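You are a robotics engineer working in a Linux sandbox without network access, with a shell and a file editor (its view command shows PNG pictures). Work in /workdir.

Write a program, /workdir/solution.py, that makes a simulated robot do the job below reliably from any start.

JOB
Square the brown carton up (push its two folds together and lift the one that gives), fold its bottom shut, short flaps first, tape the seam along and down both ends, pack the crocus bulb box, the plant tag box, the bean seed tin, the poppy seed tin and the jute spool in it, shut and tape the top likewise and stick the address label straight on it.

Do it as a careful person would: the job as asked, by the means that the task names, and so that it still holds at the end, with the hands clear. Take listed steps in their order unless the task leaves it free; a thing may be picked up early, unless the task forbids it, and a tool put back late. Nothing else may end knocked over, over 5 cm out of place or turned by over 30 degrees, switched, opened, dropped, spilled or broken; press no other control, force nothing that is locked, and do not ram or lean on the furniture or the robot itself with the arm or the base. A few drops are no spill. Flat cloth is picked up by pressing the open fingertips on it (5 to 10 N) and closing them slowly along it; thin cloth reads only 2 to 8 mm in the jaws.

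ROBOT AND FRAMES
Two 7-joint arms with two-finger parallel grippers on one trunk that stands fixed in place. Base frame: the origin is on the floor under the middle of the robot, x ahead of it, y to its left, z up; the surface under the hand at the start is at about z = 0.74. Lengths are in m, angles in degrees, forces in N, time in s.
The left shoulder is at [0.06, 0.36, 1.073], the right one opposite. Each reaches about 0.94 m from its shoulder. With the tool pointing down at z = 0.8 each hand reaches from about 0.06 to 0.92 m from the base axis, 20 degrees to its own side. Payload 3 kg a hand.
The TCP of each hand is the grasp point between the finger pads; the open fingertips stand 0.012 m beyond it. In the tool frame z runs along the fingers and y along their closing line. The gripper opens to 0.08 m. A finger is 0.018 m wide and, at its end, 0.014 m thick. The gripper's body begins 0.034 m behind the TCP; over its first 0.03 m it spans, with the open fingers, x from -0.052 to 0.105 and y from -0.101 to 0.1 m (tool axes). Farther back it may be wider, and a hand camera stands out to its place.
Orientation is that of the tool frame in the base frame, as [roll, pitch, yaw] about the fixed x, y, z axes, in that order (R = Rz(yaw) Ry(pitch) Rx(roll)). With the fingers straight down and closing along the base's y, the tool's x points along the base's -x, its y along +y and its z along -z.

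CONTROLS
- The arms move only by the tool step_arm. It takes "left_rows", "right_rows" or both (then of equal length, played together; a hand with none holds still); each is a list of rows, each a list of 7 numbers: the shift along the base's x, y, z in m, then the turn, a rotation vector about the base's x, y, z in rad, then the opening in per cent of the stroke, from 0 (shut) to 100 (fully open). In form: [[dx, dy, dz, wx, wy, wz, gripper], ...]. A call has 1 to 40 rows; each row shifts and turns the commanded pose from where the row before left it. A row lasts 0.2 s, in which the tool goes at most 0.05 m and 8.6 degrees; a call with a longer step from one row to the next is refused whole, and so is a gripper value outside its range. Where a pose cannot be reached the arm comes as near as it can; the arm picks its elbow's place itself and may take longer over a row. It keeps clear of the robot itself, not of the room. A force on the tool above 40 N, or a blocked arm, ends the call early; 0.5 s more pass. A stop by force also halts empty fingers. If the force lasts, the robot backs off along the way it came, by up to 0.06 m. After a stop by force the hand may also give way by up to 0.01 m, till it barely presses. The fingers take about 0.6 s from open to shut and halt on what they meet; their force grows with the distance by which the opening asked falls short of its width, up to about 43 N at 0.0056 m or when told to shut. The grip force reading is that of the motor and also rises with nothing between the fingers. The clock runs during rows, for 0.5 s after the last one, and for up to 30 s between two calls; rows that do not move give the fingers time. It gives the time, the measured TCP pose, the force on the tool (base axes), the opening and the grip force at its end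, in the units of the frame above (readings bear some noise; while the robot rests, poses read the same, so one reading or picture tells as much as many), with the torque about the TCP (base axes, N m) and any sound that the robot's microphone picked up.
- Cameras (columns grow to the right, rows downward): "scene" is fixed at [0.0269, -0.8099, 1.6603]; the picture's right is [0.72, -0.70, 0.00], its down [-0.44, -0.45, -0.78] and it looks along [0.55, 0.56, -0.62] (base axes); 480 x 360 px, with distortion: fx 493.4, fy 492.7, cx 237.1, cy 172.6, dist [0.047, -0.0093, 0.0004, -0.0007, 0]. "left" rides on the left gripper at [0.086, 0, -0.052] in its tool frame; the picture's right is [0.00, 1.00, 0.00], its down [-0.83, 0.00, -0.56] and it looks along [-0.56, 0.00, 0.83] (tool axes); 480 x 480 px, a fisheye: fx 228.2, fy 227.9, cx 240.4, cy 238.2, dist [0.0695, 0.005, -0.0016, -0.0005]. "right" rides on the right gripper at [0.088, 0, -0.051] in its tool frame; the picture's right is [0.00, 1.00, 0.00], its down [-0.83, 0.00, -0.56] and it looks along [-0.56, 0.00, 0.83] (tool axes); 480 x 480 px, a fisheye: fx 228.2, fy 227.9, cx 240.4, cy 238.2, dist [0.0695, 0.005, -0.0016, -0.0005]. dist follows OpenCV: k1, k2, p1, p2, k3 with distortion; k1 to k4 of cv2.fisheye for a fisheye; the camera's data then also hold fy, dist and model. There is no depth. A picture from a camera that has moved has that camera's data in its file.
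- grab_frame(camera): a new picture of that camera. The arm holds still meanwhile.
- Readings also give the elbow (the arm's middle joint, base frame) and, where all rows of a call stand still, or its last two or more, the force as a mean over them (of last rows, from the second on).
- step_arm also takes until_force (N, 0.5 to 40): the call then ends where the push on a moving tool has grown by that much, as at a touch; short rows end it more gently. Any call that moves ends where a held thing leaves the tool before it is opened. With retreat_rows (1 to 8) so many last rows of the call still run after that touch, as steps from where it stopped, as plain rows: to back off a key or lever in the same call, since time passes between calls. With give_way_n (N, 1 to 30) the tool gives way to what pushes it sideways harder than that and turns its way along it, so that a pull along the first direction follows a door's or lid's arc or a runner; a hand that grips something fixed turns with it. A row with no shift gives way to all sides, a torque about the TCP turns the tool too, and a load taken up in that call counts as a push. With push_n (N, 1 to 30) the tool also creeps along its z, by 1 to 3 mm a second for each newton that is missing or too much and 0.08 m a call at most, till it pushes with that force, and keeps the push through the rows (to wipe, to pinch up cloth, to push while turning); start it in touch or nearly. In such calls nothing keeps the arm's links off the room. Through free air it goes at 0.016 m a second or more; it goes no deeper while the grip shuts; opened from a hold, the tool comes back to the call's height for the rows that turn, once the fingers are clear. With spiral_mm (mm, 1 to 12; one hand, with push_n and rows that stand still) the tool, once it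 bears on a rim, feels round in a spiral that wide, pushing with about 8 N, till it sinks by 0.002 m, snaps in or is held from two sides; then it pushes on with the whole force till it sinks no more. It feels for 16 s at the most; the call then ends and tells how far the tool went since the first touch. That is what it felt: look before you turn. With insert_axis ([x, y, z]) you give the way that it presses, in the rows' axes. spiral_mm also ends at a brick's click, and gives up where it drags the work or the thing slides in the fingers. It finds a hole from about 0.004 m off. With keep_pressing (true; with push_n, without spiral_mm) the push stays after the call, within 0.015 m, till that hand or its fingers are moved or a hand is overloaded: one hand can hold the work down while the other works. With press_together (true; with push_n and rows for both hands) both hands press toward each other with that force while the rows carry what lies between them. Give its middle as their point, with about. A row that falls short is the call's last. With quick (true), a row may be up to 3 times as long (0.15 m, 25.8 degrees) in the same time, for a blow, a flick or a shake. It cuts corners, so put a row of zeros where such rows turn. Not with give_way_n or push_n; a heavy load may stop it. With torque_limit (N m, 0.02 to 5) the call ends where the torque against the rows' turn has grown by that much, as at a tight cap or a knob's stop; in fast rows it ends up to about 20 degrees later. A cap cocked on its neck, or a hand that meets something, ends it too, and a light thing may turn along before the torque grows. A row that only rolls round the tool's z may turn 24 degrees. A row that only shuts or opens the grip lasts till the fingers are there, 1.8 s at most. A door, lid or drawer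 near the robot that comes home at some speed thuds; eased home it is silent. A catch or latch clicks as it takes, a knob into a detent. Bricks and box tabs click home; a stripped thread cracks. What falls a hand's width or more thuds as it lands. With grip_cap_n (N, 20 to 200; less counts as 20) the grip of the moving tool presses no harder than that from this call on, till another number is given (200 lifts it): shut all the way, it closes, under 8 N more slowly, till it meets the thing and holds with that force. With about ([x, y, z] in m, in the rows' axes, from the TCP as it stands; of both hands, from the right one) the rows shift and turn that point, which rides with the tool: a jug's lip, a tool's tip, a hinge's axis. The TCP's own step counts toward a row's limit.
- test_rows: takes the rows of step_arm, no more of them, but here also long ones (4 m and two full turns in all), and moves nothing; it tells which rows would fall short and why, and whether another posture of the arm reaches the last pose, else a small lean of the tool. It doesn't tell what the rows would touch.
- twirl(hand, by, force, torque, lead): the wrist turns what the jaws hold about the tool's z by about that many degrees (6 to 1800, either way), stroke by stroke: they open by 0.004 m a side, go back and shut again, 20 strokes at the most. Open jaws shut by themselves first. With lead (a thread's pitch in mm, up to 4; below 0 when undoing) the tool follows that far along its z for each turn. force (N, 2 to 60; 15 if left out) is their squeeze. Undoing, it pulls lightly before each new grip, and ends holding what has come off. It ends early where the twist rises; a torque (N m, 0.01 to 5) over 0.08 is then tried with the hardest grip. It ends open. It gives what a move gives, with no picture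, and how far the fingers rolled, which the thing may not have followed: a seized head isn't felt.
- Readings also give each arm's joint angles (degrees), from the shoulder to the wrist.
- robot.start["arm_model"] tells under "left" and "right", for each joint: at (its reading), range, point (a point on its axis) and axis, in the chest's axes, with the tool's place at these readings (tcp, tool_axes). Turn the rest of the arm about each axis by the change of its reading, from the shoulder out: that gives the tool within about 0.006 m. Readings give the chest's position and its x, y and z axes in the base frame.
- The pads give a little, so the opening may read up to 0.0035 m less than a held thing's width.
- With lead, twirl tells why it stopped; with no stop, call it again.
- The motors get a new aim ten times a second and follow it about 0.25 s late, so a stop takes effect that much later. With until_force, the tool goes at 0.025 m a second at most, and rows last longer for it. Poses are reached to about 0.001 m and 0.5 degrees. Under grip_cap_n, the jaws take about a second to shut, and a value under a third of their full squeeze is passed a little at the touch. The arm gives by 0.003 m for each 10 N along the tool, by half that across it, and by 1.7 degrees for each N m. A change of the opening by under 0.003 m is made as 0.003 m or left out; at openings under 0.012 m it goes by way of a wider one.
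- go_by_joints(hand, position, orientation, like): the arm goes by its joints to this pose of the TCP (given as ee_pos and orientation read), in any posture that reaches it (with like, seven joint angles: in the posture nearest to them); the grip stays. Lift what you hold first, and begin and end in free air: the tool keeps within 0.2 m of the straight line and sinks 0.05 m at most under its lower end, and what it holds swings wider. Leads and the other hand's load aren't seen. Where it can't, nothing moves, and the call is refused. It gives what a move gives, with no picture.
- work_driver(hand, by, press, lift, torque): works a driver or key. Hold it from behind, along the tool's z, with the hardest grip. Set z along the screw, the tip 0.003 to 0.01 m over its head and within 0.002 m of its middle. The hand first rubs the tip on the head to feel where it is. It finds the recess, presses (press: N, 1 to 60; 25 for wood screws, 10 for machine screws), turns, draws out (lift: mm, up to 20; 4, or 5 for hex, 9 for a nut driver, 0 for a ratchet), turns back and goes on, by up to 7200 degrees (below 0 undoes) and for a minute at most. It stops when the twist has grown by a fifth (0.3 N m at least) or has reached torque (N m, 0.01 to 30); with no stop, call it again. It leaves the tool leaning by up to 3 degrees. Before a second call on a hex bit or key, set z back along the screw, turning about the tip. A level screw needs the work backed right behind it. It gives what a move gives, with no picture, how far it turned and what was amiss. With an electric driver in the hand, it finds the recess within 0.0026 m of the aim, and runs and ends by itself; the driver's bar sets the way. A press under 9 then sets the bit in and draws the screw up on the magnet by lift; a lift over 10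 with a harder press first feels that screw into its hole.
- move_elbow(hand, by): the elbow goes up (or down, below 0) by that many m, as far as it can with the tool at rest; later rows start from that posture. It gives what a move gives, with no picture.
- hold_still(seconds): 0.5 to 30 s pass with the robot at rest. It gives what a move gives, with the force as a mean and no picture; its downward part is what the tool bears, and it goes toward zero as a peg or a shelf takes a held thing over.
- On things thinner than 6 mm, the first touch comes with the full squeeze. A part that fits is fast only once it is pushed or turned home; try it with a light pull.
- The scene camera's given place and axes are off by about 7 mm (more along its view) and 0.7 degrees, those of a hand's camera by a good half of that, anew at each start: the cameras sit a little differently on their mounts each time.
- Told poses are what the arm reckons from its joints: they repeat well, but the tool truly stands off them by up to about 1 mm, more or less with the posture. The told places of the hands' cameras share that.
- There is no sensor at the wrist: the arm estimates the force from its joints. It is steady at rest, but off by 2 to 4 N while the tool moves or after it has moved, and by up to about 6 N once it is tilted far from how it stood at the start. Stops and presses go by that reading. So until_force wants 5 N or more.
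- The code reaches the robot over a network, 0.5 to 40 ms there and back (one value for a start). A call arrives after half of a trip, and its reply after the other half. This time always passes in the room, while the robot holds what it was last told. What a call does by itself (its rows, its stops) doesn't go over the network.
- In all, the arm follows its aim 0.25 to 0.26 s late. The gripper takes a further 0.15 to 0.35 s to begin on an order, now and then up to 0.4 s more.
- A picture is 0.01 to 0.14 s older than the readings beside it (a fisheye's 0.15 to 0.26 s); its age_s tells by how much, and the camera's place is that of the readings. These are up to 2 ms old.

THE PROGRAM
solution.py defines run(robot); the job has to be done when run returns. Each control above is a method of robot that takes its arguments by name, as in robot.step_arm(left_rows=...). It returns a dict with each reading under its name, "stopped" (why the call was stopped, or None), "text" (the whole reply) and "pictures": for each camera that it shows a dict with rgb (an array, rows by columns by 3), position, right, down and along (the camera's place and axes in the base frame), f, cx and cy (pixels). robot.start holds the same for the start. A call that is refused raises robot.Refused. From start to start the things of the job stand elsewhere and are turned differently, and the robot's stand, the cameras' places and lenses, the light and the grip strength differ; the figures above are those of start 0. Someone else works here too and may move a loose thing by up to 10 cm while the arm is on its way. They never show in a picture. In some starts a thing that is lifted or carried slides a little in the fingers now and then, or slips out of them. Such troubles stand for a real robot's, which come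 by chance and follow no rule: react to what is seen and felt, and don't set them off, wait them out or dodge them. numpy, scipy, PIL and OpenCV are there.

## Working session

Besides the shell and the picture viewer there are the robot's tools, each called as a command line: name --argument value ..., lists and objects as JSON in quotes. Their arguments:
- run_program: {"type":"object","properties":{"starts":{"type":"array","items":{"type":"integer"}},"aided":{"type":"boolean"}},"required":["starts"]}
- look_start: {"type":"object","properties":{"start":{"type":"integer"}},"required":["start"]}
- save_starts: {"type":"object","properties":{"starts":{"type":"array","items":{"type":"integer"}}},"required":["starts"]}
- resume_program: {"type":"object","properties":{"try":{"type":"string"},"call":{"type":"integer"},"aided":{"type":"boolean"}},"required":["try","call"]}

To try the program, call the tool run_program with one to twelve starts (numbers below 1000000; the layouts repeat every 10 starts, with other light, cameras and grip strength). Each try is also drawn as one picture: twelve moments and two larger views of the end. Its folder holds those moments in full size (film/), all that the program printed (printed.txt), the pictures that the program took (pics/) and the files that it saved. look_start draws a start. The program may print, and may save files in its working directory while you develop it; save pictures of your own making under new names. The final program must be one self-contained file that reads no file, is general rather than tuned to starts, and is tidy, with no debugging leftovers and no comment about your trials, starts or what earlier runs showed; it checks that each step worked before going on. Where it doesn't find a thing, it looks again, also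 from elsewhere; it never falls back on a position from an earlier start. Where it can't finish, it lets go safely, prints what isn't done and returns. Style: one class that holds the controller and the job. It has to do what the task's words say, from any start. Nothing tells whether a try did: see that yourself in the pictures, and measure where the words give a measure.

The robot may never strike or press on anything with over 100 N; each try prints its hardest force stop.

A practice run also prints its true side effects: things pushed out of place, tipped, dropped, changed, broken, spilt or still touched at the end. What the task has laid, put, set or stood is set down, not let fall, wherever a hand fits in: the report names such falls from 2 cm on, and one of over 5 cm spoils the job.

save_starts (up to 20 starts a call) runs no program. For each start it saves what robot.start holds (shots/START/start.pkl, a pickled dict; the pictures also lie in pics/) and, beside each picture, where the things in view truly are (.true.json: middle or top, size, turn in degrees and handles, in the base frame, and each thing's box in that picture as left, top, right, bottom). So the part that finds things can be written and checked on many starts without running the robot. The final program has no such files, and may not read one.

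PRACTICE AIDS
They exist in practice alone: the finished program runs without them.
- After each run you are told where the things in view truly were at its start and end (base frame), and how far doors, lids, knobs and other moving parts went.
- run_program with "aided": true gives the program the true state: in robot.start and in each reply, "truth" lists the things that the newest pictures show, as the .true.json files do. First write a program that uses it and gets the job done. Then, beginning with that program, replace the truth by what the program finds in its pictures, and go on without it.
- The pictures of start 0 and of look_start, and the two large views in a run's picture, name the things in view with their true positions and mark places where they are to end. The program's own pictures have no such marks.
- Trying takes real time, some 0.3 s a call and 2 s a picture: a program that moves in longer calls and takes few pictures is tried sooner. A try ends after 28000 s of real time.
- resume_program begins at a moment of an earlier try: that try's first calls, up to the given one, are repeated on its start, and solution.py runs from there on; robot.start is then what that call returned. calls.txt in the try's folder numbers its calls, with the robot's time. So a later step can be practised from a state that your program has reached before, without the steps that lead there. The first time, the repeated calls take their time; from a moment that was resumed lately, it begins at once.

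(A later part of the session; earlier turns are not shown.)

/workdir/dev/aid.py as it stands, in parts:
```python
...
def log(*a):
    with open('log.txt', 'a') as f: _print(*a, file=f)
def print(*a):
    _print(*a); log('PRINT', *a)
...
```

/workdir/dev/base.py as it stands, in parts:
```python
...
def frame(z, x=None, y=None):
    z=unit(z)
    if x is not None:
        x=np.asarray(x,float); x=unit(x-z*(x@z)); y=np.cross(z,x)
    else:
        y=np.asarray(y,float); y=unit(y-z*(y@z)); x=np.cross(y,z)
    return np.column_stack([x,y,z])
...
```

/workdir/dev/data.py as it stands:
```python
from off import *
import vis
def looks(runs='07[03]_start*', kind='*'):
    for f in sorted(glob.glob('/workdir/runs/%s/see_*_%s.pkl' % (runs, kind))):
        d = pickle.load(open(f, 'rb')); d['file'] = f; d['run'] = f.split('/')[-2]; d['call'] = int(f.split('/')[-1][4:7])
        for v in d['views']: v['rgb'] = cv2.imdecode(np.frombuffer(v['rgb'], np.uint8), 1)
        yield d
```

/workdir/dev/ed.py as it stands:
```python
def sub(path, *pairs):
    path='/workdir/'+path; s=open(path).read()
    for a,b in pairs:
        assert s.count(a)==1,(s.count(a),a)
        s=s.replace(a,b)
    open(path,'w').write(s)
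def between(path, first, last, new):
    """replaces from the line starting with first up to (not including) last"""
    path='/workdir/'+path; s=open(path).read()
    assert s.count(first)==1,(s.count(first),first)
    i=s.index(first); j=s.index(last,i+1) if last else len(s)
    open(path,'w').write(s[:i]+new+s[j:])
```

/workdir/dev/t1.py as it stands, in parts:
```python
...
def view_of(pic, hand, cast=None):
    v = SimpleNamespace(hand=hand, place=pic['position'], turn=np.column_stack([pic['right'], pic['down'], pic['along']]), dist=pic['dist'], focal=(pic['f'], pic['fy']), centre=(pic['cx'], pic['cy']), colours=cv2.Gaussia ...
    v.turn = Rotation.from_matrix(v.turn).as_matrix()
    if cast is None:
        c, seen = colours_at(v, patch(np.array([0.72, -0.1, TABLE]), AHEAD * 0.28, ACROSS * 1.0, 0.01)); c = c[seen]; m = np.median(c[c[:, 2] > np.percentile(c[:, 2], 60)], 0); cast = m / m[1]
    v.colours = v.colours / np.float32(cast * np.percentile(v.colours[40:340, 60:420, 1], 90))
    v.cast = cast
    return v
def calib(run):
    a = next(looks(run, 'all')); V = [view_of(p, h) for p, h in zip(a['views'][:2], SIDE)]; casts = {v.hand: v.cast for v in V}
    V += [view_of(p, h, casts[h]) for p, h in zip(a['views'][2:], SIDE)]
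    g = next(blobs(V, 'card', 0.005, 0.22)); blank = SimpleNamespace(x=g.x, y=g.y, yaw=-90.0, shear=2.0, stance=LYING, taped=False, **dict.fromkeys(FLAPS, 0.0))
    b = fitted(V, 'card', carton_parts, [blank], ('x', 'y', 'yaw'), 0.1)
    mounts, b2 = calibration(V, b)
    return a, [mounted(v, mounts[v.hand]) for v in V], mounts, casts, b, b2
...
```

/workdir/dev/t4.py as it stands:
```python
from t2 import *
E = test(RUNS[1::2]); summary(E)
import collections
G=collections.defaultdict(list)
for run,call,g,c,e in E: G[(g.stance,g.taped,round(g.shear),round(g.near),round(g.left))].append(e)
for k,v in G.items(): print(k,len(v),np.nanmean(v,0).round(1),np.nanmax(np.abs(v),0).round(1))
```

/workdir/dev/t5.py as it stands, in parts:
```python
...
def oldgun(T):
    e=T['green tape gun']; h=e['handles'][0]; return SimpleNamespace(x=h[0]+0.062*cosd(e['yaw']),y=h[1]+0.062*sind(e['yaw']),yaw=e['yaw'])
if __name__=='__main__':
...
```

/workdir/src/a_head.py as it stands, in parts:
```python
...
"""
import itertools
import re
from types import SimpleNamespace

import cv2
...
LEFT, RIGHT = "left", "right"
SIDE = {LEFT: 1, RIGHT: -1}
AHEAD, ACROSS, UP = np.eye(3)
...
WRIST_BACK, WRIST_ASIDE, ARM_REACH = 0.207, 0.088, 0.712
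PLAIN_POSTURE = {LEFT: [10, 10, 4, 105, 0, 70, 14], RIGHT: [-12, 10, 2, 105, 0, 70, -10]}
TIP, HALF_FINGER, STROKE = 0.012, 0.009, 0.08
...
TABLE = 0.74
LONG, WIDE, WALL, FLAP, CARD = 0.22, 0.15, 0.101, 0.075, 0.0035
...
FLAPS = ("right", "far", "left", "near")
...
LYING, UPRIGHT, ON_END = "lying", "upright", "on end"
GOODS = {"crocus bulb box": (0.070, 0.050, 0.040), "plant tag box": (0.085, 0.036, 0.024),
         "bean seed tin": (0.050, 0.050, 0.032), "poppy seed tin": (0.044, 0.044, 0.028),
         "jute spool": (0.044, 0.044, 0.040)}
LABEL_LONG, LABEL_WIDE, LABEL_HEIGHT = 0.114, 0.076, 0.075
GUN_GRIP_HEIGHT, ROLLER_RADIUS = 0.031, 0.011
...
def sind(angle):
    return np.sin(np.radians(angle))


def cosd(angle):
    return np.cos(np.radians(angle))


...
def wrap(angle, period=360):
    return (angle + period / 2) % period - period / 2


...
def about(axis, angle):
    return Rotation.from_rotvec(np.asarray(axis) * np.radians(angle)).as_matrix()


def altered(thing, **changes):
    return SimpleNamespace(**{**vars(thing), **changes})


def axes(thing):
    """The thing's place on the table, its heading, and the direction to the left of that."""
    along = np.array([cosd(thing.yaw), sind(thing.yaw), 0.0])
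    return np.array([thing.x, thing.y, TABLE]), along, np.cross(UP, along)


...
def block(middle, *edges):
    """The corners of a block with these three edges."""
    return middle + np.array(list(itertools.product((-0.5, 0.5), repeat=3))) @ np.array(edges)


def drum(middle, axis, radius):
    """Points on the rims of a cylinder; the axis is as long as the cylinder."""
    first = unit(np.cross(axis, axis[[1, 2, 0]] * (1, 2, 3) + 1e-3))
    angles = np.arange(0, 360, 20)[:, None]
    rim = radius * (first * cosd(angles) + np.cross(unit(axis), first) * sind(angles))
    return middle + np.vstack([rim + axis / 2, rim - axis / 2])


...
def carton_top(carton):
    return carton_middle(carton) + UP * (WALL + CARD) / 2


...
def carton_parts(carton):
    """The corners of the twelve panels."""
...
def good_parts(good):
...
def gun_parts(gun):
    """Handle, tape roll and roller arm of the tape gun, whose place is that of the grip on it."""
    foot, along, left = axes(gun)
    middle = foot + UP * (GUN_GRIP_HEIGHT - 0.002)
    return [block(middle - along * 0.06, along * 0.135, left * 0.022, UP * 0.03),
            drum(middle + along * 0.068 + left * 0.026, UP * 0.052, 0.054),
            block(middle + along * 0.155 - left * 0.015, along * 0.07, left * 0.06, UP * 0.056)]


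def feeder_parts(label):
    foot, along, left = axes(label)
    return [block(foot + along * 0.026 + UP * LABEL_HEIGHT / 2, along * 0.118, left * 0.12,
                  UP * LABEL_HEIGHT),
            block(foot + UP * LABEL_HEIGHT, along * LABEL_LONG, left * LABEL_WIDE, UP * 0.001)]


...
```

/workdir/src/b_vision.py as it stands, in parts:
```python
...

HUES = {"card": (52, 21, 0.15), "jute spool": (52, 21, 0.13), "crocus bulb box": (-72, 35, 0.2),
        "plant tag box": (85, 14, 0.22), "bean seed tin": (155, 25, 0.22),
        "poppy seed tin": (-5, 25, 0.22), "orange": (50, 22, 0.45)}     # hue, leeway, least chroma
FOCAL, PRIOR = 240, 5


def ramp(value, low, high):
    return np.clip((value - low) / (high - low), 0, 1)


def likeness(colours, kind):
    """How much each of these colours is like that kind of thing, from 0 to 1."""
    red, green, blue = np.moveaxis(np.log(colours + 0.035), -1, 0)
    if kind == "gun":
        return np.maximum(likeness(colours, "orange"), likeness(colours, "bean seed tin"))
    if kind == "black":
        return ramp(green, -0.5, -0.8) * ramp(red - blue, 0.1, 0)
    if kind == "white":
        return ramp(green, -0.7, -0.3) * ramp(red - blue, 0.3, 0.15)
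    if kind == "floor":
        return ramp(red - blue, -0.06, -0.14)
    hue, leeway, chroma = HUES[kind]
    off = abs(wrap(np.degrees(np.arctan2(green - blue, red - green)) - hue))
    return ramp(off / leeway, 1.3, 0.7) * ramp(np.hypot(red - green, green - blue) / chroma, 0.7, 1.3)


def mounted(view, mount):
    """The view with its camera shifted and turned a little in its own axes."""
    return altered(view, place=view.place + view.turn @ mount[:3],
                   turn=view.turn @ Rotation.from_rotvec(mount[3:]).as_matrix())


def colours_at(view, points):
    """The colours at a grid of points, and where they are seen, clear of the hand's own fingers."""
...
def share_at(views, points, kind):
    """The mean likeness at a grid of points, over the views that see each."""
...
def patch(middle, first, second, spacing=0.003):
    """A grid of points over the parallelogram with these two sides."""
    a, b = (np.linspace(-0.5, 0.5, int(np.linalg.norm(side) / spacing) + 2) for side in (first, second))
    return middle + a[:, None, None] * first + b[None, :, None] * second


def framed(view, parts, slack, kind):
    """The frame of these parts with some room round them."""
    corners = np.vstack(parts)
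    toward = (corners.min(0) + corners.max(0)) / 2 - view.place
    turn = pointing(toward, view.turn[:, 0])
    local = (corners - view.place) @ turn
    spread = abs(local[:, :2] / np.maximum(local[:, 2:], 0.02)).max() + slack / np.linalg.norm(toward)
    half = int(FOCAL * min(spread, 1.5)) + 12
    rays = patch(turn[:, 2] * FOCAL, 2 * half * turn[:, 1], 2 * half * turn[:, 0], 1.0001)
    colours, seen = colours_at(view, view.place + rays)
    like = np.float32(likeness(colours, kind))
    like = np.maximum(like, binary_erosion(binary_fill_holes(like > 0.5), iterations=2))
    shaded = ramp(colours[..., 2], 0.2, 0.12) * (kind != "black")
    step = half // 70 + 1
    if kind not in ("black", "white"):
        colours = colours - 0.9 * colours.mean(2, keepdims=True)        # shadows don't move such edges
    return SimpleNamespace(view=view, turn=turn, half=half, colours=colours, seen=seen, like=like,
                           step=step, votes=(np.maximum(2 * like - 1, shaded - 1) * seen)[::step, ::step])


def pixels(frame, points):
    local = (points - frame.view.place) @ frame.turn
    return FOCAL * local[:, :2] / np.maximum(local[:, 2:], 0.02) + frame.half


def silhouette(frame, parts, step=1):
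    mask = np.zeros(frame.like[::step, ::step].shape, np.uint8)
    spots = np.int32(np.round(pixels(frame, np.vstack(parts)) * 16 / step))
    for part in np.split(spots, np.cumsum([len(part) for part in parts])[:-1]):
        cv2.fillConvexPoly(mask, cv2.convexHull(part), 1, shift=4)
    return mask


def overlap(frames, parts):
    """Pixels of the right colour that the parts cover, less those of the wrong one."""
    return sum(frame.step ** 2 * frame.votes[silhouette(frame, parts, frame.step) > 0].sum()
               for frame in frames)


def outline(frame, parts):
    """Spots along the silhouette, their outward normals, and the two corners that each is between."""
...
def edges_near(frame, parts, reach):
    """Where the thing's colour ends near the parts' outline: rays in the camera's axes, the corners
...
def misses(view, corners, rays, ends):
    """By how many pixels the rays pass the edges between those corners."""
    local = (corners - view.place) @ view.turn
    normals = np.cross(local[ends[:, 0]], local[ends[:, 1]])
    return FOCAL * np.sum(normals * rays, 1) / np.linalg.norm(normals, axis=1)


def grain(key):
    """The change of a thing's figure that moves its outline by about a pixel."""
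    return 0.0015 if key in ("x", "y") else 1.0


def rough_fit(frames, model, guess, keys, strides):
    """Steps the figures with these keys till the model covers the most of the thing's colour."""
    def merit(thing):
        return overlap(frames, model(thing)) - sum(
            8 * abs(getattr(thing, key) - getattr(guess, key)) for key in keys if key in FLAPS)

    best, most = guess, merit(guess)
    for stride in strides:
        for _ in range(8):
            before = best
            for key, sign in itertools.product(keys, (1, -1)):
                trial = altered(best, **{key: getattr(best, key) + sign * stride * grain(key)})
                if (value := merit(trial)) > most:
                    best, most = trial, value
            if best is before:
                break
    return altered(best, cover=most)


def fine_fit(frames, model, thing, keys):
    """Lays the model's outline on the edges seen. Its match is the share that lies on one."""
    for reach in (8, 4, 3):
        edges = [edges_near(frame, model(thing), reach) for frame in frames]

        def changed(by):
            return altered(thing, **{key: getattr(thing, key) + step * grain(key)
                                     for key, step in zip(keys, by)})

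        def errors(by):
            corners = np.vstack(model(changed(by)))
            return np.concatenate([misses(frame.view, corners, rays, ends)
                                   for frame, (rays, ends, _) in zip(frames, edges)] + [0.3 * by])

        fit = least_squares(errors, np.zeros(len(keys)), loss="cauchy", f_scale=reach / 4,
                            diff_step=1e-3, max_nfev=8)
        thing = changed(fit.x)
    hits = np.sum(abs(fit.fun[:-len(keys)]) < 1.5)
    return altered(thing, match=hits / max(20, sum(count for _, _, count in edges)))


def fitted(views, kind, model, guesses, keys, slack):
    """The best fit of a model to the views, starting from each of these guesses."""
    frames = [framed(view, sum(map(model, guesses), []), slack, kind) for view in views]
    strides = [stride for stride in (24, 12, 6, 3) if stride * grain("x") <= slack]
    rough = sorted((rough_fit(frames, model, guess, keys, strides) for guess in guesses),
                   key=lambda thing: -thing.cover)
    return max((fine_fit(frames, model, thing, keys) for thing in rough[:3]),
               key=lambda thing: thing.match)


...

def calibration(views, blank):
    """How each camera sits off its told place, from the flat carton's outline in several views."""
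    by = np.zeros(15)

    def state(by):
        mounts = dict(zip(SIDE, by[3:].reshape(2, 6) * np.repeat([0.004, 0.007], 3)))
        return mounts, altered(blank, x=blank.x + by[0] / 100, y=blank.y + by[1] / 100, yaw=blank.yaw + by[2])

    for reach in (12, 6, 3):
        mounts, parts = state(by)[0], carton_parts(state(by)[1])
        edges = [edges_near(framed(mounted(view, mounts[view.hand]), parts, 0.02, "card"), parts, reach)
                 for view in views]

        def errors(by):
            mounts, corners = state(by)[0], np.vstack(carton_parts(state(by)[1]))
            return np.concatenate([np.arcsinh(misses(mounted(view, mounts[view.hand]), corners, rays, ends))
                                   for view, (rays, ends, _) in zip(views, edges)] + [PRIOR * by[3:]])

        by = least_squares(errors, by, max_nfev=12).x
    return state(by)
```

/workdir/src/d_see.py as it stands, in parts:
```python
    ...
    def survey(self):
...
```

View /workdir/v/m.png

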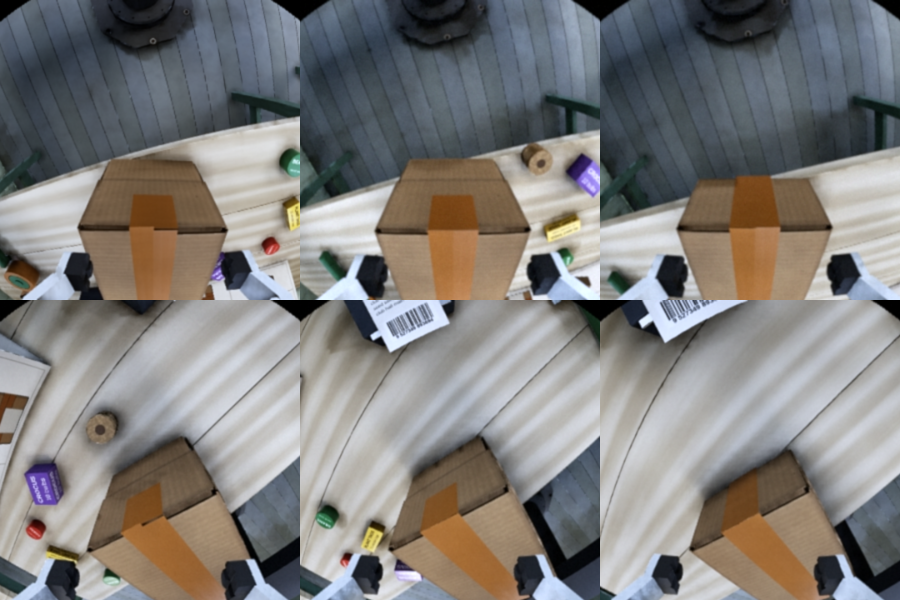

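```bash
cd /workdir/dev
cat > t6.py <<'E'
from t5 import *
def hc(c):
    r,g,b=np.log(np.median(c.reshape(-1,3),0)+.035); return '%.0f/%.2f'%(np.degrees(np.arctan2(g-b,r-g)),np.hypot(r-g,g-b))
for run in RUNS:
    a,V,mounts,casts,b,b2=calib(run)
    for d in list(looks(run,'tape')):
        c=d['carton']; _,al,le=axes(c); top=carton_top(c); o=[]
        for p,h,s in zip(d['views'],SIDE,(-1,1)):
            v=mounted(view_of(p,h,casts[h]),mounts[h])
            for mid,f in ((top+al*s*0.06,al*0.09),(top+al*s*(LONG/2+CARD)-UP*0.02,UP*0.025)):
                o.append(hc(colours_at(v,patch(mid,f,le*0.02))[0])+'|'+hc(colours_at(v,patch(mid+le*0.05,f,le*0.02))[0]))
        print(run[9:],*o)
E
python3 -W ignore t6.py
```

```text
10 56/0.64|54/0.24 62/1.07|55/0.35 59/0.71|54/0.25 58/0.77|55/0.26
12 54/0.62|51/0.22 60/0.95|54/0.32 59/0.72|55/0.25 60/0.79|54/0.24
13 54/0.61|50/0.23 62/1.04|54/0.33 59/0.74|55/0.25 60/0.82|54/0.24
15 55/0.50|48/0.23 54/0.30|54/0.31 55/0.28|45/0.27 49/0.23|53/0.22
16 52/0.61|49/0.25 60/1.03|53/0.34 57/0.76|53/0.27 59/0.87|51/0.27
17 52/0.60|50/0.24 61/1.02|53/0.34 58/0.73|54/0.26 59/0.80|55/0.25
18 54/0.63|50/0.25 62/1.08|55/0.36 57/0.75|54/0.27 60/0.83|54/0.27
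18 56/0.66|53/0.23 62/1.06|54/0.34 57/0.72|51/0.27 58/0.77|53/0.29
19 57/0.54|50/0.26 55/0.33|54/0.32 56/0.31|49/0.37 52/0.27|57/0.24
```

```bash
cd /workdir; grep -H MOVED runs/07[03]_start*/log.txt | cut -c6-80 | head; python3 - <<'E'
import re,glob,math
for f in sorted(glob.glob('/workdir/runs/07[03]_start*/log.txt')):
    for l in open(f):
        if l.startswith('SEE') and ' was ' in l:
            x=list(map(float,re.findall(r'x=(-?[\d.]+) y=(-?[\d.]+)',l)[0])); w=list(map(float,re.findall(r'x=(-?[\d.]+) y=(-?[\d.]+)',l)[1]))
            d=math.dist(x,w)
            if d>0.008: print(f[14:25],l[4:18],'%.3f'%d)
E
grep -B7 -E "^SEE x.* (104.7|56.8) " runs/073_start*/log.txt | cut -c6-150 | grep -v "travel\|see_carton" | head -12
```

```text
073_start10/log.txt:   MOVED poppy seed tin 0.031
073_start10/log.txt:   MOVED poppy seed tin 0.158
073_start16/log.txt:   MOVED crocus bulb box 0.004
073_start17/log.txt:   MOVED poppy seed tin 0.018
073_start15/log.txt-  165 quarter_turn:807 t390 l [704,-92,881] F[-1,11,7] w48.0 j[1,74,36,61,61,71,53] | r [658,-252,880] F[-2,-8,9] w47.2 j[-15
073_start15/log.txt-  166 quarter_turn:808 t391 l [713,-56,878] F[0,3,3] w48.0 j[-2,74,35,61,60,74,54] | r [648,-288,878] F[2,-2,0] w47.6 j[-18,3
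073_start15/log.txt-  167 quarter_turn:809 t393 l [725,-17,1018] F[-2,5,3] w48.0 j[-9,58,37,71,62,76,61] | r [636,-326,1019] F[2,-1,0] w47.6 j[-2
073_start15/log.txt:SEE x=0.7447 y=-0.1900 yaw=-19.7 shear=91.8 stance=upright taped=True right=1.3 far=0.0 left=1.3 near=1.2 res 0.1728  off 104

073_start19/log.txt-  188 quarter_turn:807 t412 l [708,-67,884] F[4,13,12] w47.9 j[-3,74,38,65,58,70,52] | r [658,-235,881] F[-10,-12,15] w47.5 j
073_start19/log.txt-  189 quarter_turn:808 t414 l [714,-35,878] F[0,2,0] w48.1 j[-5,74,37,64,57,74,54] | r [646,-268,878] F[-4,-1,2] w47.7 j[-17,
073_start19/log.txt-  190 quarter_turn:809 t415 l [726,4,1018] F[2,0,0] w48.1 j[-12,58,40,73,59,76,61] | r [635,-307,1018] F[-5,-1,3] w47.7 j[-21
073_start19/log.txt:SEE x=0.6968 y=-0.1579 yaw=-19.6 shear=91.6 stance=upright taped=True right=1.5 far=0.2 left=1.5 near=0.6 res 0.1728  off 56.
```

```bash
cd /workdir/dev; python3 - <<'E'
from ed import *
sub('src/a_head.py',
("""    middle = foot + UP * (GUN_GRIP_HEIGHT - 0.002)
    return [block(middle - along * 0.06, along * 0.135, left * 0.022, UP * 0.03),
            drum(middle + along * 0.068 + left * 0.026, UP * 0.052, 0.054),
""","""    middle, left = foot + UP * (GUN_GRIP_HEIGHT - 0.002), -left if gun.flipped else left
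    return [block(middle - along * 0.056, along * 0.13, left * 0.022, UP * 0.024),
            drum(middle + along * 0.068 + left * 0.027, UP * 0.051, 0.053),
"""),
("""    return [block(foot + along * 0.026 + UP * LABEL_HEIGHT / 2, along * 0.118, left * 0.12,
                  UP * LABEL_HEIGHT),
            block(foot + UP * LABEL_HEIGHT, along * LABEL_LONG, left * LABEL_WIDE, UP * 0.001)]
""","""    return [block(foot + along * 0.03 + UP * 0.037, along * 0.108, left * 0.12, UP * 0.074),
            *label_parts(label)]
"""),
("""def feeder_parts(label):
""","""def label_parts(label, height=LABEL_HEIGHT):
    foot, along, left = axes(label)
    return [block(foot + UP * height, along * (LABEL_LONG + 0.002), left * (LABEL_WIDE + 0.001), UP * 0.0004)]


def feeder_parts(label):
"""),
("import itertools\nimport re\n","import itertools\nimport re\nfrom collections import Counter\n"),
("""PLAIN_POSTURE""","""LOOKOUTS = [((0.62, 0.06), (0.62, -0.34)), ((0.76, 0.2), (0.76, -0.25)),
            ((0.6, -0.12), (0.72, -0.55)), ((0.7, 0.38), (0.66, 0.0))]       # for left and right hand
PLAIN_POSTURE"""))

sub('src/b_vision.py',
(""""orange": (50, 22, 0.45)}     # hue, leeway, least chroma
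FOCAL, PRIOR = 240, 5
""",""""roll": (52, 24, 0.37), "tape": (56, 22, 0.47)}
FOCAL = 240
"""),
("""HUES = {""","""# Hue, its leeway, and the least chroma.
HUES = {"""),
("""likeness(colours, "orange")""","""likeness(colours, "roll")"""),
("""ramp(green, -0.5, -0.8) * ramp(red - blue, 0.1, 0)""","""ramp(green, -0.9, -1.4) * ramp(red - blue, 0.15, 0.05)"""),
("""def mounted(view, mount):""",'''def view_of(hand, picture):
    """The view in a picture, with its exposure evened out."""
    colours = cv2.GaussianBlur(np.float32(picture["rgb"]), (0, 0), 0.6)
    turn = Rotation.from_matrix(np.column_stack([picture[key] for key in ("right", "down", "along")]))
    return SimpleNamespace(hand=hand, place=np.array(picture["position"]), turn=turn.as_matrix(),
                           focal=(picture["f"], picture["fy"]), centre=(picture["cx"], picture["cy"]),
                           dist=picture["dist"], colours=colours / np.percentile(colours[40:340, 60:420, 1], 90))


def colour_cast(view):
    """The colour that the bare table has in a view."""
    colours, seen = colours_at(view, patch(np.array([0.72, -0.1, TABLE]), AHEAD * 0.28, ACROSS, 0.01))
    colours = colours[seen]
    cast = np.median(colours[colours[:, 2] > np.percentile(colours[:, 2], 60)], 0)
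    return cast / cast[1]


def mounted(view, mount):'''),
('''def framed(view, parts, slack, kind):
    """The frame of these parts with some room round them."""''','''def framed(view, parts, slack, kind, hidden=()):
    """The frame of these parts with some room round them, blind to the hidden parts."""'''),
("""    step = half // 70 + 1
    if kind not in""","""    if kind not in"""),
("""    return SimpleNamespace(view=view, turn=turn, half=half, colours=colours, seen=seen, like=like,
                           step=step, votes=(np.maximum(2 * like - 1, shaded - 1) * seen)[::step, ::step])
""","""    frame = SimpleNamespace(view=view, turn=turn, half=half, colours=colours, like=like, step=half // 70 + 1)
    hidden = [part for part in hidden if min((part - view.place) @ turn[:, 2]) > 0.02]
    frame.seen = seen & (silhouette(frame, hidden) == 0) if hidden else seen
    frame.votes = (np.maximum(2 * like - 1, shaded - 1) * frame.seen)[::frame.step, ::frame.step]
    return frame
"""),
('''def rough_fit(frames, model, guess, keys, strides):
    """Steps the figures with these keys till the model covers the most of the thing's colour."""
''','''def figures(thing):
    """The figures of a thing that its outline tells."""
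    keys, stance = ["x", "y", "yaw"], getattr(thing, "stance", None)
    if stance == UPRIGHT:
        return keys + ["shear"] + [name for name in FLAPS if getattr(thing, name) < 75]
    return keys + ["shear"] * (stance == LYING and thing.shear > 10)


def rough_fit(frames, model, guess, strides):
    """Steps a thing's figures till its model covers the most of its colour."""
    keys = figures(guess)

'''),
('''def fine_fit(frames, model, thing, keys):
    """Lays the model's outline on the edges seen. Its match is the share that lies on one."""
''','''def fine_fit(frames, model, thing):
    """Lays the model's outline on the edges seen. Its match is the share that lies on one."""
    keys = figures(thing)
'''),
("PRIOR * by[3:]","5 * by[3:]"))
between('src/b_vision.py','def fitted(','def calibration(','''def fitted(views, kind, model, guesses, slack, hidden=()):
    """The best fit of a model to the views, starting from the likeliest of these guesses."""
    frames = [framed(view, [part for guess in guesses for part in model(guess)], slack, kind, hidden)
              for view in views]
    strides = [stride for stride in (24, 12, 6, 3) if stride * grain("x") <= slack]
    guesses = sorted(guesses, key=lambda guess: -overlap(frames, model(guess)))[:8]
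    rough = sorted((rough_fit(frames, model, guess, strides) for guess in guesses),
                   key=lambda thing: -thing.cover)
    return best_of(fine_fit(frames, model, thing) for thing in rough[:4])


def best_of(things, least=-1.0):
    """The thing that matches best, or None if none matches that well."""
    return max((thing for thing in things if thing.match > least), key=lambda thing: thing.match, default=None)


def blobs(views, kind, height, size, but=()):
    """Places on the table where that colour shows at that height, away from the parts named."""
    points = patch(np.array([0.75, -0.14, TABLE + height]), AHEAD * 0.5, ACROSS * 1.2, 0.004)
    score = cv2.blur(share_at(views, points, kind), (round(size / 0.004),) * 2)
    for part in but:
        hull = cv2.convexHull(np.int32((part[:, 1::-1] - points[0, 0, 1::-1]) / 0.004))
        cv2.fillConvexPoly(score, hull, 0)
    while score.max() > 0.35:
        place = points[np.unravel_index(score.argmax(), score.shape)]
        yield SimpleNamespace(x=place[0], y=place[1], yaw=0.0)
        score[np.linalg.norm(points - place, axis=2) < size + 0.025] = 0


def moved(thing, ahead, aside=0.0):
    foot, along, left = axes(thing)
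    x, y, _ = foot + along * ahead + left * aside
    return altered(thing, x=x, y=y)


def find_blank(views):
    shape = dict(shear=2.0, stance=LYING, taped=False, **dict.fromkeys(FLAPS, 0.0))
    return best_of((fitted(views, "card", carton_parts,
                           [altered(spot, yaw=yaw, **shape) for yaw in (-90.0, -120.0, -60.0)], 0.06)
                    for spot in blobs(views, "card", 0.005, 0.22)), 0.3)


def carton_variants(carton):
    """The shapes that a step may leave the carton in if it doesn't go as planned."""
    unfolded = dict.fromkeys(FLAPS, 0.0)
    if carton.stance == LYING:
        changes = [dict(shear=shear) for shear in (2.0, 25.0, 56.0)] + [dict(stance=UPRIGHT, shear=56.0)]
    elif carton.stance == ON_END:
        changes = [dict(stance=UPRIGHT)]
    else:
        changes = [dict(left=long, right=long, near=short, far=short)
                   for long in (-70.0, -35.0, 0.0, 50.0) for short in (0.0, 88.0) if long <= short]
        changes += [dict.fromkeys(FLAPS, 90.0)] + [dict(unfolded, stance=ON_END, taped=True)] * (carton.left > 80)
    return [carton] + [altered(carton, **change) for change in changes]


def find_carton(views, guess, doubted=False):
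    found = [fitted(views, "card", carton_parts, [guess], 0.03)]
    if doubted or found[0].match < 0.6:
        shifts = list(itertools.product(np.arange(-0.12, 0.13, 0.04), repeat=2))
        for variant in carton_variants(guess):
            guesses = [altered(moved(variant, *shift), yaw=variant.yaw + turn)
                       for shift in shifts for turn in (-25, 0, 25)]
            other = fitted(views, "card", carton_parts, guesses, 0.03)
            found.append(altered(other, match=other.match - 0.05))
    return best_of(found, 0.4)


def find_good(views, name, last=None, hidden=()):
    """A good as it stands where it was last seen, or else anywhere and any way up."""
    masked = hidden if name == "jute spool" else ()
    if last and (found := best_of([fitted(views, name, good_parts, [last], 0.012, masked)], 0.75)):
        return found
    long, wide, high = GOODS[name]
    if name.endswith("box"):
        postures = [((long, wide, high), None), ((long, high, wide), None), ((wide, high, long), None)]
    else:
        postures = [((long, wide, high), 2)] + [((high, long, wide), 0)] * name.endswith("tin")
    return best_of((fitted(views, name, good_parts, [altered(spot, name=name, size=size, axis=axis, yaw=yaw)
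                                                     for yaw in np.arange(0.0, 1 if axis == 2 else 180, 30)],
                           0.02, masked)
                    for spot in blobs(views, name, 0.7 * high, 0.025, hidden)
                    for size, axis in postures[:3 if last else 1]), 0.62)


def find_gun(views, last=None, hidden=()):
    def coloured(gun):
        return gun_parts(gun)[:2]

    if last and (found := best_of([fitted(views, "gun", coloured, [last], 0.02)], 0.6)):
        return found
    return best_of((fitted(views, "gun", coloured,
                           [moved(altered(roll, yaw=float(yaw), flipped=side < 0), -0.068, -0.027 * side)
                            for yaw in range(-180, 180, 12) for side in (1, -1)], 0.02)
                    for roll in blobs(views, "gun", 0.045, 0.09, hidden)), 0.5)


def find_feeder(views):
    def body(label):
        return feeder_parts(label)[:1]

    return best_of((fitted(views, "black", body, [moved(altered(spot, yaw=yaw), -0.03) for yaw in (-30.0, 0.0, 30.0)], 0.03)
                    for spot in blobs(views, "black", 0.04, 0.11)), 0.5)


def find_label(views, guess, height=LABEL_HEIGHT):
    guesses = [altered(guess, yaw=guess.yaw + turn) for turn in (0, -12, 12)]
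    return best_of([fitted(views, "white", lambda label: label_parts(label, height), guesses, 0.02)], 0.55)


def find_table_edge(views):
    floor = share_at(views, patch(np.array([0.55, -0.14, TABLE]), AHEAD * 0.3, ACROSS, 0.004), "floor")
    return 0.4 + 0.3 * float(np.median(floor.mean(0)))


def gun_droop(view, place, turn):
    """The angle by which the gun has turned between the fingers, as its handle shows."""
    def handle(slip):
        x, y, z = (turn @ about(ACROSS, slip.yaw)).T
        return [block(place + x * 0.07 + z * (0.002 + slip.y), x * 0.06, y * 0.022, z * 0.024)]

    frames = [framed(view, handle(SimpleNamespace(y=0.0, yaw=0.0)), 0.03, "gun")]
    slips = [SimpleNamespace(y=0.0, yaw=yaw) for yaw in np.arange(-15, 25, 0.5)]
    return max(slips, key=lambda slip: overlap(frames, handle(slip))).yaw


''')
E
sed -i 's/^def view_of(pic, hand, cast=None):/def view_of_(pic, hand, cast=None):/' t1.py
cat > t1.py <<'E'
from data import *
from PIL import Image
def V_(p,h,casts,mounts=None):
    v=view_of(h,p); c=casts.setdefault(h,colour_cast(v)) if h not in casts else casts[h]; v=altered(v,colours=v.colours/c)
    return mounted(v,mounts[h]) if mounts else v
def calib(run):
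    a = next(looks(run, 'all')); casts={}; V=[V_(p,h,casts) for p,h in zip(a['views'],[*SIDE]*3)]
    b=find_blank(V); mounts, b2 = calibration(V, b)
    return a, [mounted(v, mounts[v.hand]) for v in V], mounts, casts, b, b2
def hand_of(p,a): return LEFT if abs(p['f']-a['views'][0]['f'])<1e-6 and abs(p['cx']-a['views'][0]['cx'])<1e-6 else RIGHT
def err(c, t, keys=('x','y','yaw')):
    if c is None: return 'NONE'
    return ','.join('%.0f' % ((getattr(c, k) - getattr(t, k)) * 1000 if k in 'xy' else wrap(getattr(c, k) - getattr(t, k),180)) for k in keys)+' m%.2f'%c.match
def tgun(T):
    e=T['green tape gun']; h=e['handles'][0]; return SimpleNamespace(x=h[0]+0.062*cosd(e['yaw']),y=h[1]+0.062*sind(e['yaw']),yaw=e['yaw'],flipped=False)
def tthing(e,turn=0): return SimpleNamespace(x=e['centre'][0],y=e['centre'][1],yaw=float(wrap(e['yaw']+turn,180)))
def overlay(v,parts,kind,size,slack=0.0):
    f=framed(v,parts,slack,kind); im=np.clip(colours_at(v,v.place+patch(f.turn[:,2]*FOCAL,2*f.half*f.turn[:,1],2*f.half*f.turn[:,0],1.0001))[0]*200*(0.7+0.3*f.seen[...,None]),0,255); im[...,2]=np.maximum(im[...,2],f.like*150); im=np.uint8(im); k=size/len(im); im=cv2.resize(im,None,fx=k,fy=k,interpolation=cv2.INTER_CUBIC)
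    dot=lambda s,c: cv2.circle(im,tuple(np.int32(((s+0.5)*k-0.5)*4).tolist()),4,c,-1,shift=2)
    for s in outline(f,parts)[0]: dot(s,(0,255,255))
    rays,ends,n=edges_near(f,parts,4); m=misses(v,np.vstack(parts),rays,ends)
    for s,e in zip(pixels(f,v.place+rays@v.turn.T),m): dot(s,(255,255,0) if abs(e)<1.5 else (255,0,0))
    return im
def save(rows): Image.fromarray(np.vstack([np.hstack(r) for r in rows])).save('/workdir/v/m.png')
def runs(p): return [r.split('/')[-1] for r in sorted(glob.glob('/workdir/runs/'+p))]
RUNS = runs('07[03]_start*')
E
rm t2.py t3.py t4.py t5.py t6.py; cat > t2.py <<'E'
from t1 import *
for run in RUNS:
    t0=time.time(); a,V,mounts,casts,b,b2=calib(run); T=a['T']
    g=find_gun(V,None,carton_parts(b2)); f=find_feeder(V); l=f and find_label(V,f); tl=tthing(T['address label'],90)
    print(run[9:],'gun',err(g,tgun(T)),g and g.flipped,'feeder',err(f,tl),'label',err(l,tl),'jute',err(find_good(V,'jute spool',None,carton_parts(b2)+gun_parts(g)),tthing(T['jute spool']),'xy'),'%.1fs'%(time.time()-t0))
    o=[]
    for d in looks(run):
        k=d['kind']
        if k not in('gun','label','good','held'): continue
        p=d['views'][k=='held']; h=hand_of(p,a); W=[V_(p,h,casts,mounts)]
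        if k=='gun': t=tgun(d['T']); o.append('G'+err(find_gun(W,altered(t,x=t.x+.008,yaw=t.yaw+3)),t))
        if k=='label': o.append('L'+err(find_label(W,f),d['label']))
        if k=='held': o.append('H%.1f'%gun_droop(W[0],*d['pose']))
    print('   ',' '.join(o))
E
python3 -W ignore t2.py 2>&1 | cut -c1-230
```

```text
1 gun 1,2,-0 m0.87 False feeder -1,1,0 m0.97 label -2,1,0 m0.96 jute -3,-1 m0.97 2.9s
    G4,-0,0 m0.76 H1.5 H0.0 G4,-0,0 m0.77 H0.0 H-0.5 LNONE
10 gun -0,0,0 m0.82 False feeder -4,-1,0 m0.95 label -3,0,1 m0.95 jute -3,-2 m0.93 3.5s
    G2,-2,-0 m0.83 G2,-3,-0 m0.84 H7.5 H3.0
12 gun -1,2,-1 m0.84 False feeder -3,-1,-0 m0.76 label -2,0,-0 m0.92 jute -1,-1 m0.94 3.8s
    G-0,3,-1 m0.61 GNONE H-6.5 H-6.5
13 gun 3,1,1 m0.84 False feeder 0,1,1 m0.97 label NONE jute -2,1 m1.00 2.8s
    G0,-5,1 m0.83 G0,-4,1 m0.85 H5.5 H4.0
14 gun 1,3,0 m0.86 False feeder NONE label NONE jute NONE 4.9s
    
15 gun -1,1,-0 m0.94 False feeder -4,-0,1 m0.92 label NONE jute -2,-0 m0.95 3.3s
    G-1,2,-0 m0.65 G116,-40,-9 m0.51 H9.5 H3.0
16 gun -2,2,-0 m0.94 False feeder NONE label NONE jute -2,0 m1.00 4.9s
    G-17,-0,0 m0.65 G118,-40,-17 m0.54 H7.5 H3.5
17 gun 1,-2,-0 m0.88 False feeder -2,-1,-0 m0.98 label -1,-0,-0 m0.97 jute -2,-0 m0.92 3.9s
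    G-3,-3,-0 m0.83 G-2,-2,-0 m0.90 H3.0 H5.0
18 gun 0,3,1 m0.89 False feeder -3,2,0 m0.82 label -2,3,1 m0.89 jute -2,0 m0.95 2.8s
    G2,-5,-0 m0.81 G122,-41,-18 m0.63 H4.5 H3.0 G2,-5,-0 m0.80 G121,-43,-18 m0.65 H5.5 H5.5 L7,2,0 m0.87 L8,1,-0 m0.86
19 gun -0,2,1 m0.88 False feeder -1,0,1 m0.82 label -0,2,1 m0.96 jute -2,-2 m0.83 3.0s
    G-9,5,1 m0.72 G-28,1,1 m0.70 H19.0 H9.0
```

```bash
cd /workdir/dev; cat > t3.py <<'E'
from t1 import *
r1=[];r2=[]
for run in (RUNS[2],RUNS[5],RUNS[6],RUNS[9]):
    a,V,mounts,casts,b,b2=calib(run); d=next(looks(run,'held')); v=V_(d['views'][1],RIGHT,casts,mounts)
    im=np.clip(v.colours*200,0,255); im[...,2]=np.maximum(im[...,2],likeness(v.colours,'bean seed tin')*160); r1.append(cv2.resize(np.uint8(im),(260,260)))
for run,i,k in ((RUNS[3],1,'white'),(RUNS[4],1,'black'),(RUNS[6],1,'black')):
    a,V,mounts,casts,b,b2=calib(run); t=tthing(a['T']['address label'],90); r2.append(overlay(V[i],label_parts(t) if k=='white' else feeder_parts(t)[:1],k,260,0.03))
a,V,mounts,casts,b,b2=calib(RUNS[8]); d=next(looks(RUNS[8],'label')); r2.append(overlay(V_(d['views'][0],RIGHT,casts,mounts),label_parts(d['label']),'white',260,0.02))
save([r1,r2])
E
python3 -W ignore t3.py && echo ok
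```

```text
ok
```

View /workdir/v/m.png

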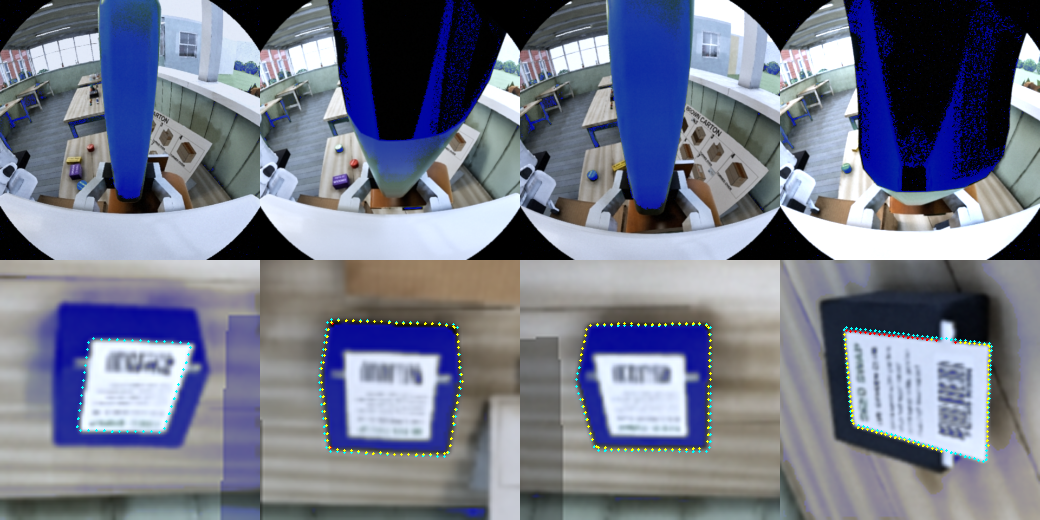

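```bash
cd /workdir/dev; python3 - <<'E'
from ed import *
between('src/b_vision.py','def find_feeder(','def find_table_edge(','''def find_feeder(views, last=None):
    def body(label):
        return feeder_parts(label)[:1]

    if last and (found := best_of([fitted(views, "black", body, [last], 0.0)], 0.6)):
        return found
    return best_of((fitted(views, "black", body,
                           [moved(altered(spot, yaw=yaw), -0.03) for yaw in (-30.0, 0.0, 30.0)], 0.03)
                    for spot in blobs(views, "black", 0.04, 0.11)), 0.5)


def label_on_feeder(views, label):
    foot, along, left = axes(label)
    middle = foot + along * 0.02 + UP * LABEL_HEIGHT
    return share_at(views, patch(middle, along * 0.06, left * 0.06), "white").mean() > 0.4


def label_on_carton(views, carton):
    """Whether the whole label lies on the carton's top, and its angle to the seam."""
    _, along, left = axes(carton)
    top = patch(carton_top(carton), left * (WIDE - 0.01), along * (LONG - 0.01), 0.001)
    white = cv2.morphologyEx(np.uint8(share_at(views, top, "white") > 0.5), cv2.MORPH_OPEN, np.ones((3, 3)))
    if white.sum() < 2000:
        return False, 0.0
    _, sides, angle = cv2.minAreaRect(cv2.findNonZero(white))
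    whole = np.allclose(sorted(sides), (LABEL_WIDE * 1000, LABEL_LONG * 1000), atol=10)
    return whole, wrap(angle + 90 * (sides[0] < sides[1]), 180)


def tape_shares(view, carton, way):
    """How much of the seam's one half, and of the wall at that end, is under tape."""
    _, along, left = axes(carton)
    top, out = carton_top(carton), along * way
    return [share_at([view], patch(middle, side, left * 0.014), "tape").mean()
            for middle, side in ((top + out * 0.06, along * 0.09),
                                 (top + out * (LONG / 2 + CARD) - UP * 0.02, UP * 0.024))]


def handle_mask(view):
    """Where the held gun's handle shows in the hand's own camera."""
    return likeness(view.colours[40:300:2, 100:380:2], "bean seed tin") > 0.5


''')
between('src/b_vision.py','def gun_droop(','def calibration(','')
sub('src/b_vision.py',("while score.max() > 0.35:","while score.max() > 0.25:"),('if kind not in ("black", "white"):','if kind != "black":'))
sub('src/a_head.py',('''def label_parts(label, height=LABEL_HEIGHT):
    foot, along, left = axes(label)
    return [block(foot + UP * height, along * (LABEL_LONG + 0.002), left * (LABEL_WIDE + 0.001), UP * 0.0004)]


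''',''),("*label_parts(label)]","block(foot + UP * LABEL_HEIGHT, along * LABEL_LONG, left * LABEL_WIDE, UP * 0.001)]"))
E
cat > t2.py <<'E'
from t1 import *
for run in RUNS:
    t0=time.time(); a,V,mounts,casts,b,b2=calib(run); T=a['T']
    g=find_gun(V,None,carton_parts(b2)); f=find_feeder(V); tl=tthing(T['address label'],90)
    o=[run[9:],'feeder',err(f,tl),f and label_on_feeder(V,f),'jute',err(find_good(V,'jute spool',None,carton_parts(b2)+gun_parts(g)),tthing(T['jute spool']),'xy'),'%.1fs'%(time.time()-t0)]; M=[]
    for d in looks(run):
        k=d['kind']
        if k=='carton' and 'address label' in d['fresh'] and d['fresh']['address label']['centre'][2]>0.83: o.append('ON %s %.1f (%.1f)'%(*label_on_carton([V_(p,h,casts,mounts) for p,h in zip(d['views'],SIDE)],d['carton']),wrap(d['fresh']['address label']['yaw']+90-d['carton'].yaw,180)))
        if k=='tape': o.append('T%s'%np.round([tape_shares(V_(p,h,casts,mounts),d['carton'],-SIDE[h]) for p,h in zip(d['views'],SIDE)],1).ravel())
        if k not in('label','held'): continue
        p=d['views'][k=='held']; h=hand_of(p,a); W=[V_(p,h,casts,mounts)]
        if k=='label': o.append('L'+err(find_feeder(W,f),d['label'])+str(label_on_feeder(W,f)))
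        if k=='held': M.append(handle_mask(W[0])); o+=['H%.2f'%((M[-1]&M[0]).sum()/(M[-1]|M[0]).sum())]*(len(M)>1)
    print(*o)
a,V,mounts,casts,b,b2=calib(RUNS[4]); t=altered(tthing(a['T']['jute spool']),size=GOODS['jute spool'],axis=2)
save([[overlay(v,good_parts(t),'jute spool',200,0.04) for v in V]])
E
python3 -W ignore t2.py 2>&1 | cut -c1-260
```

```text
1 feeder -1,1,0 m0.97 True jute -3,-1 m0.97 3.7s H0.90 H0.96 H0.89 L1,3,0 m0.70True ON False -90.0 (89.0)
10 feeder -4,-1,0 m0.95 True jute -3,-2 m0.93 4.8s H0.87 T[0.9 1.  1.  1. ]
12 feeder -3,-1,-0 m0.76 True jute -1,-1 m0.94 5.7s H0.89 T[1. 1. 1. 1.]
13 feeder 0,1,1 m0.97 True jute -2,1 m1.00 3.7s H0.87 T[0.9 1.  1.  1. ]
14 feeder -2,-0,-0 m0.99 True jute NONE 5.0s
15 feeder -4,-0,1 m0.92 True jute -2,-0 m0.94 4.5s H0.20 T[0.3 0.  0.  0. ]
16 feeder -3,0,-1 m0.99 True jute -2,0 m1.00 6.3s H0.81 T[0.9 1.  1.  1. ]
17 feeder -2,-1,-0 m0.98 True jute -2,-0 m0.93 5.0s H0.85 T[0.9 1.  1.  1. ]
18 feeder -3,2,0 m0.82 True jute -2,0 m0.95 3.6s H0.89 T[0.9 1.  1.  1. ] H0.96 H0.93 T[1. 1. 1. 1.] L3,-0,1 m0.61True L4,-1,1 m0.68True ON True 0.0 (0.4) ON True 0.0 (0.4)
19 feeder -1,0,1 m0.82 True jute -2,-2 m0.83 3.7s H0.12 T[0.4 0.  0.  0. ]
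```

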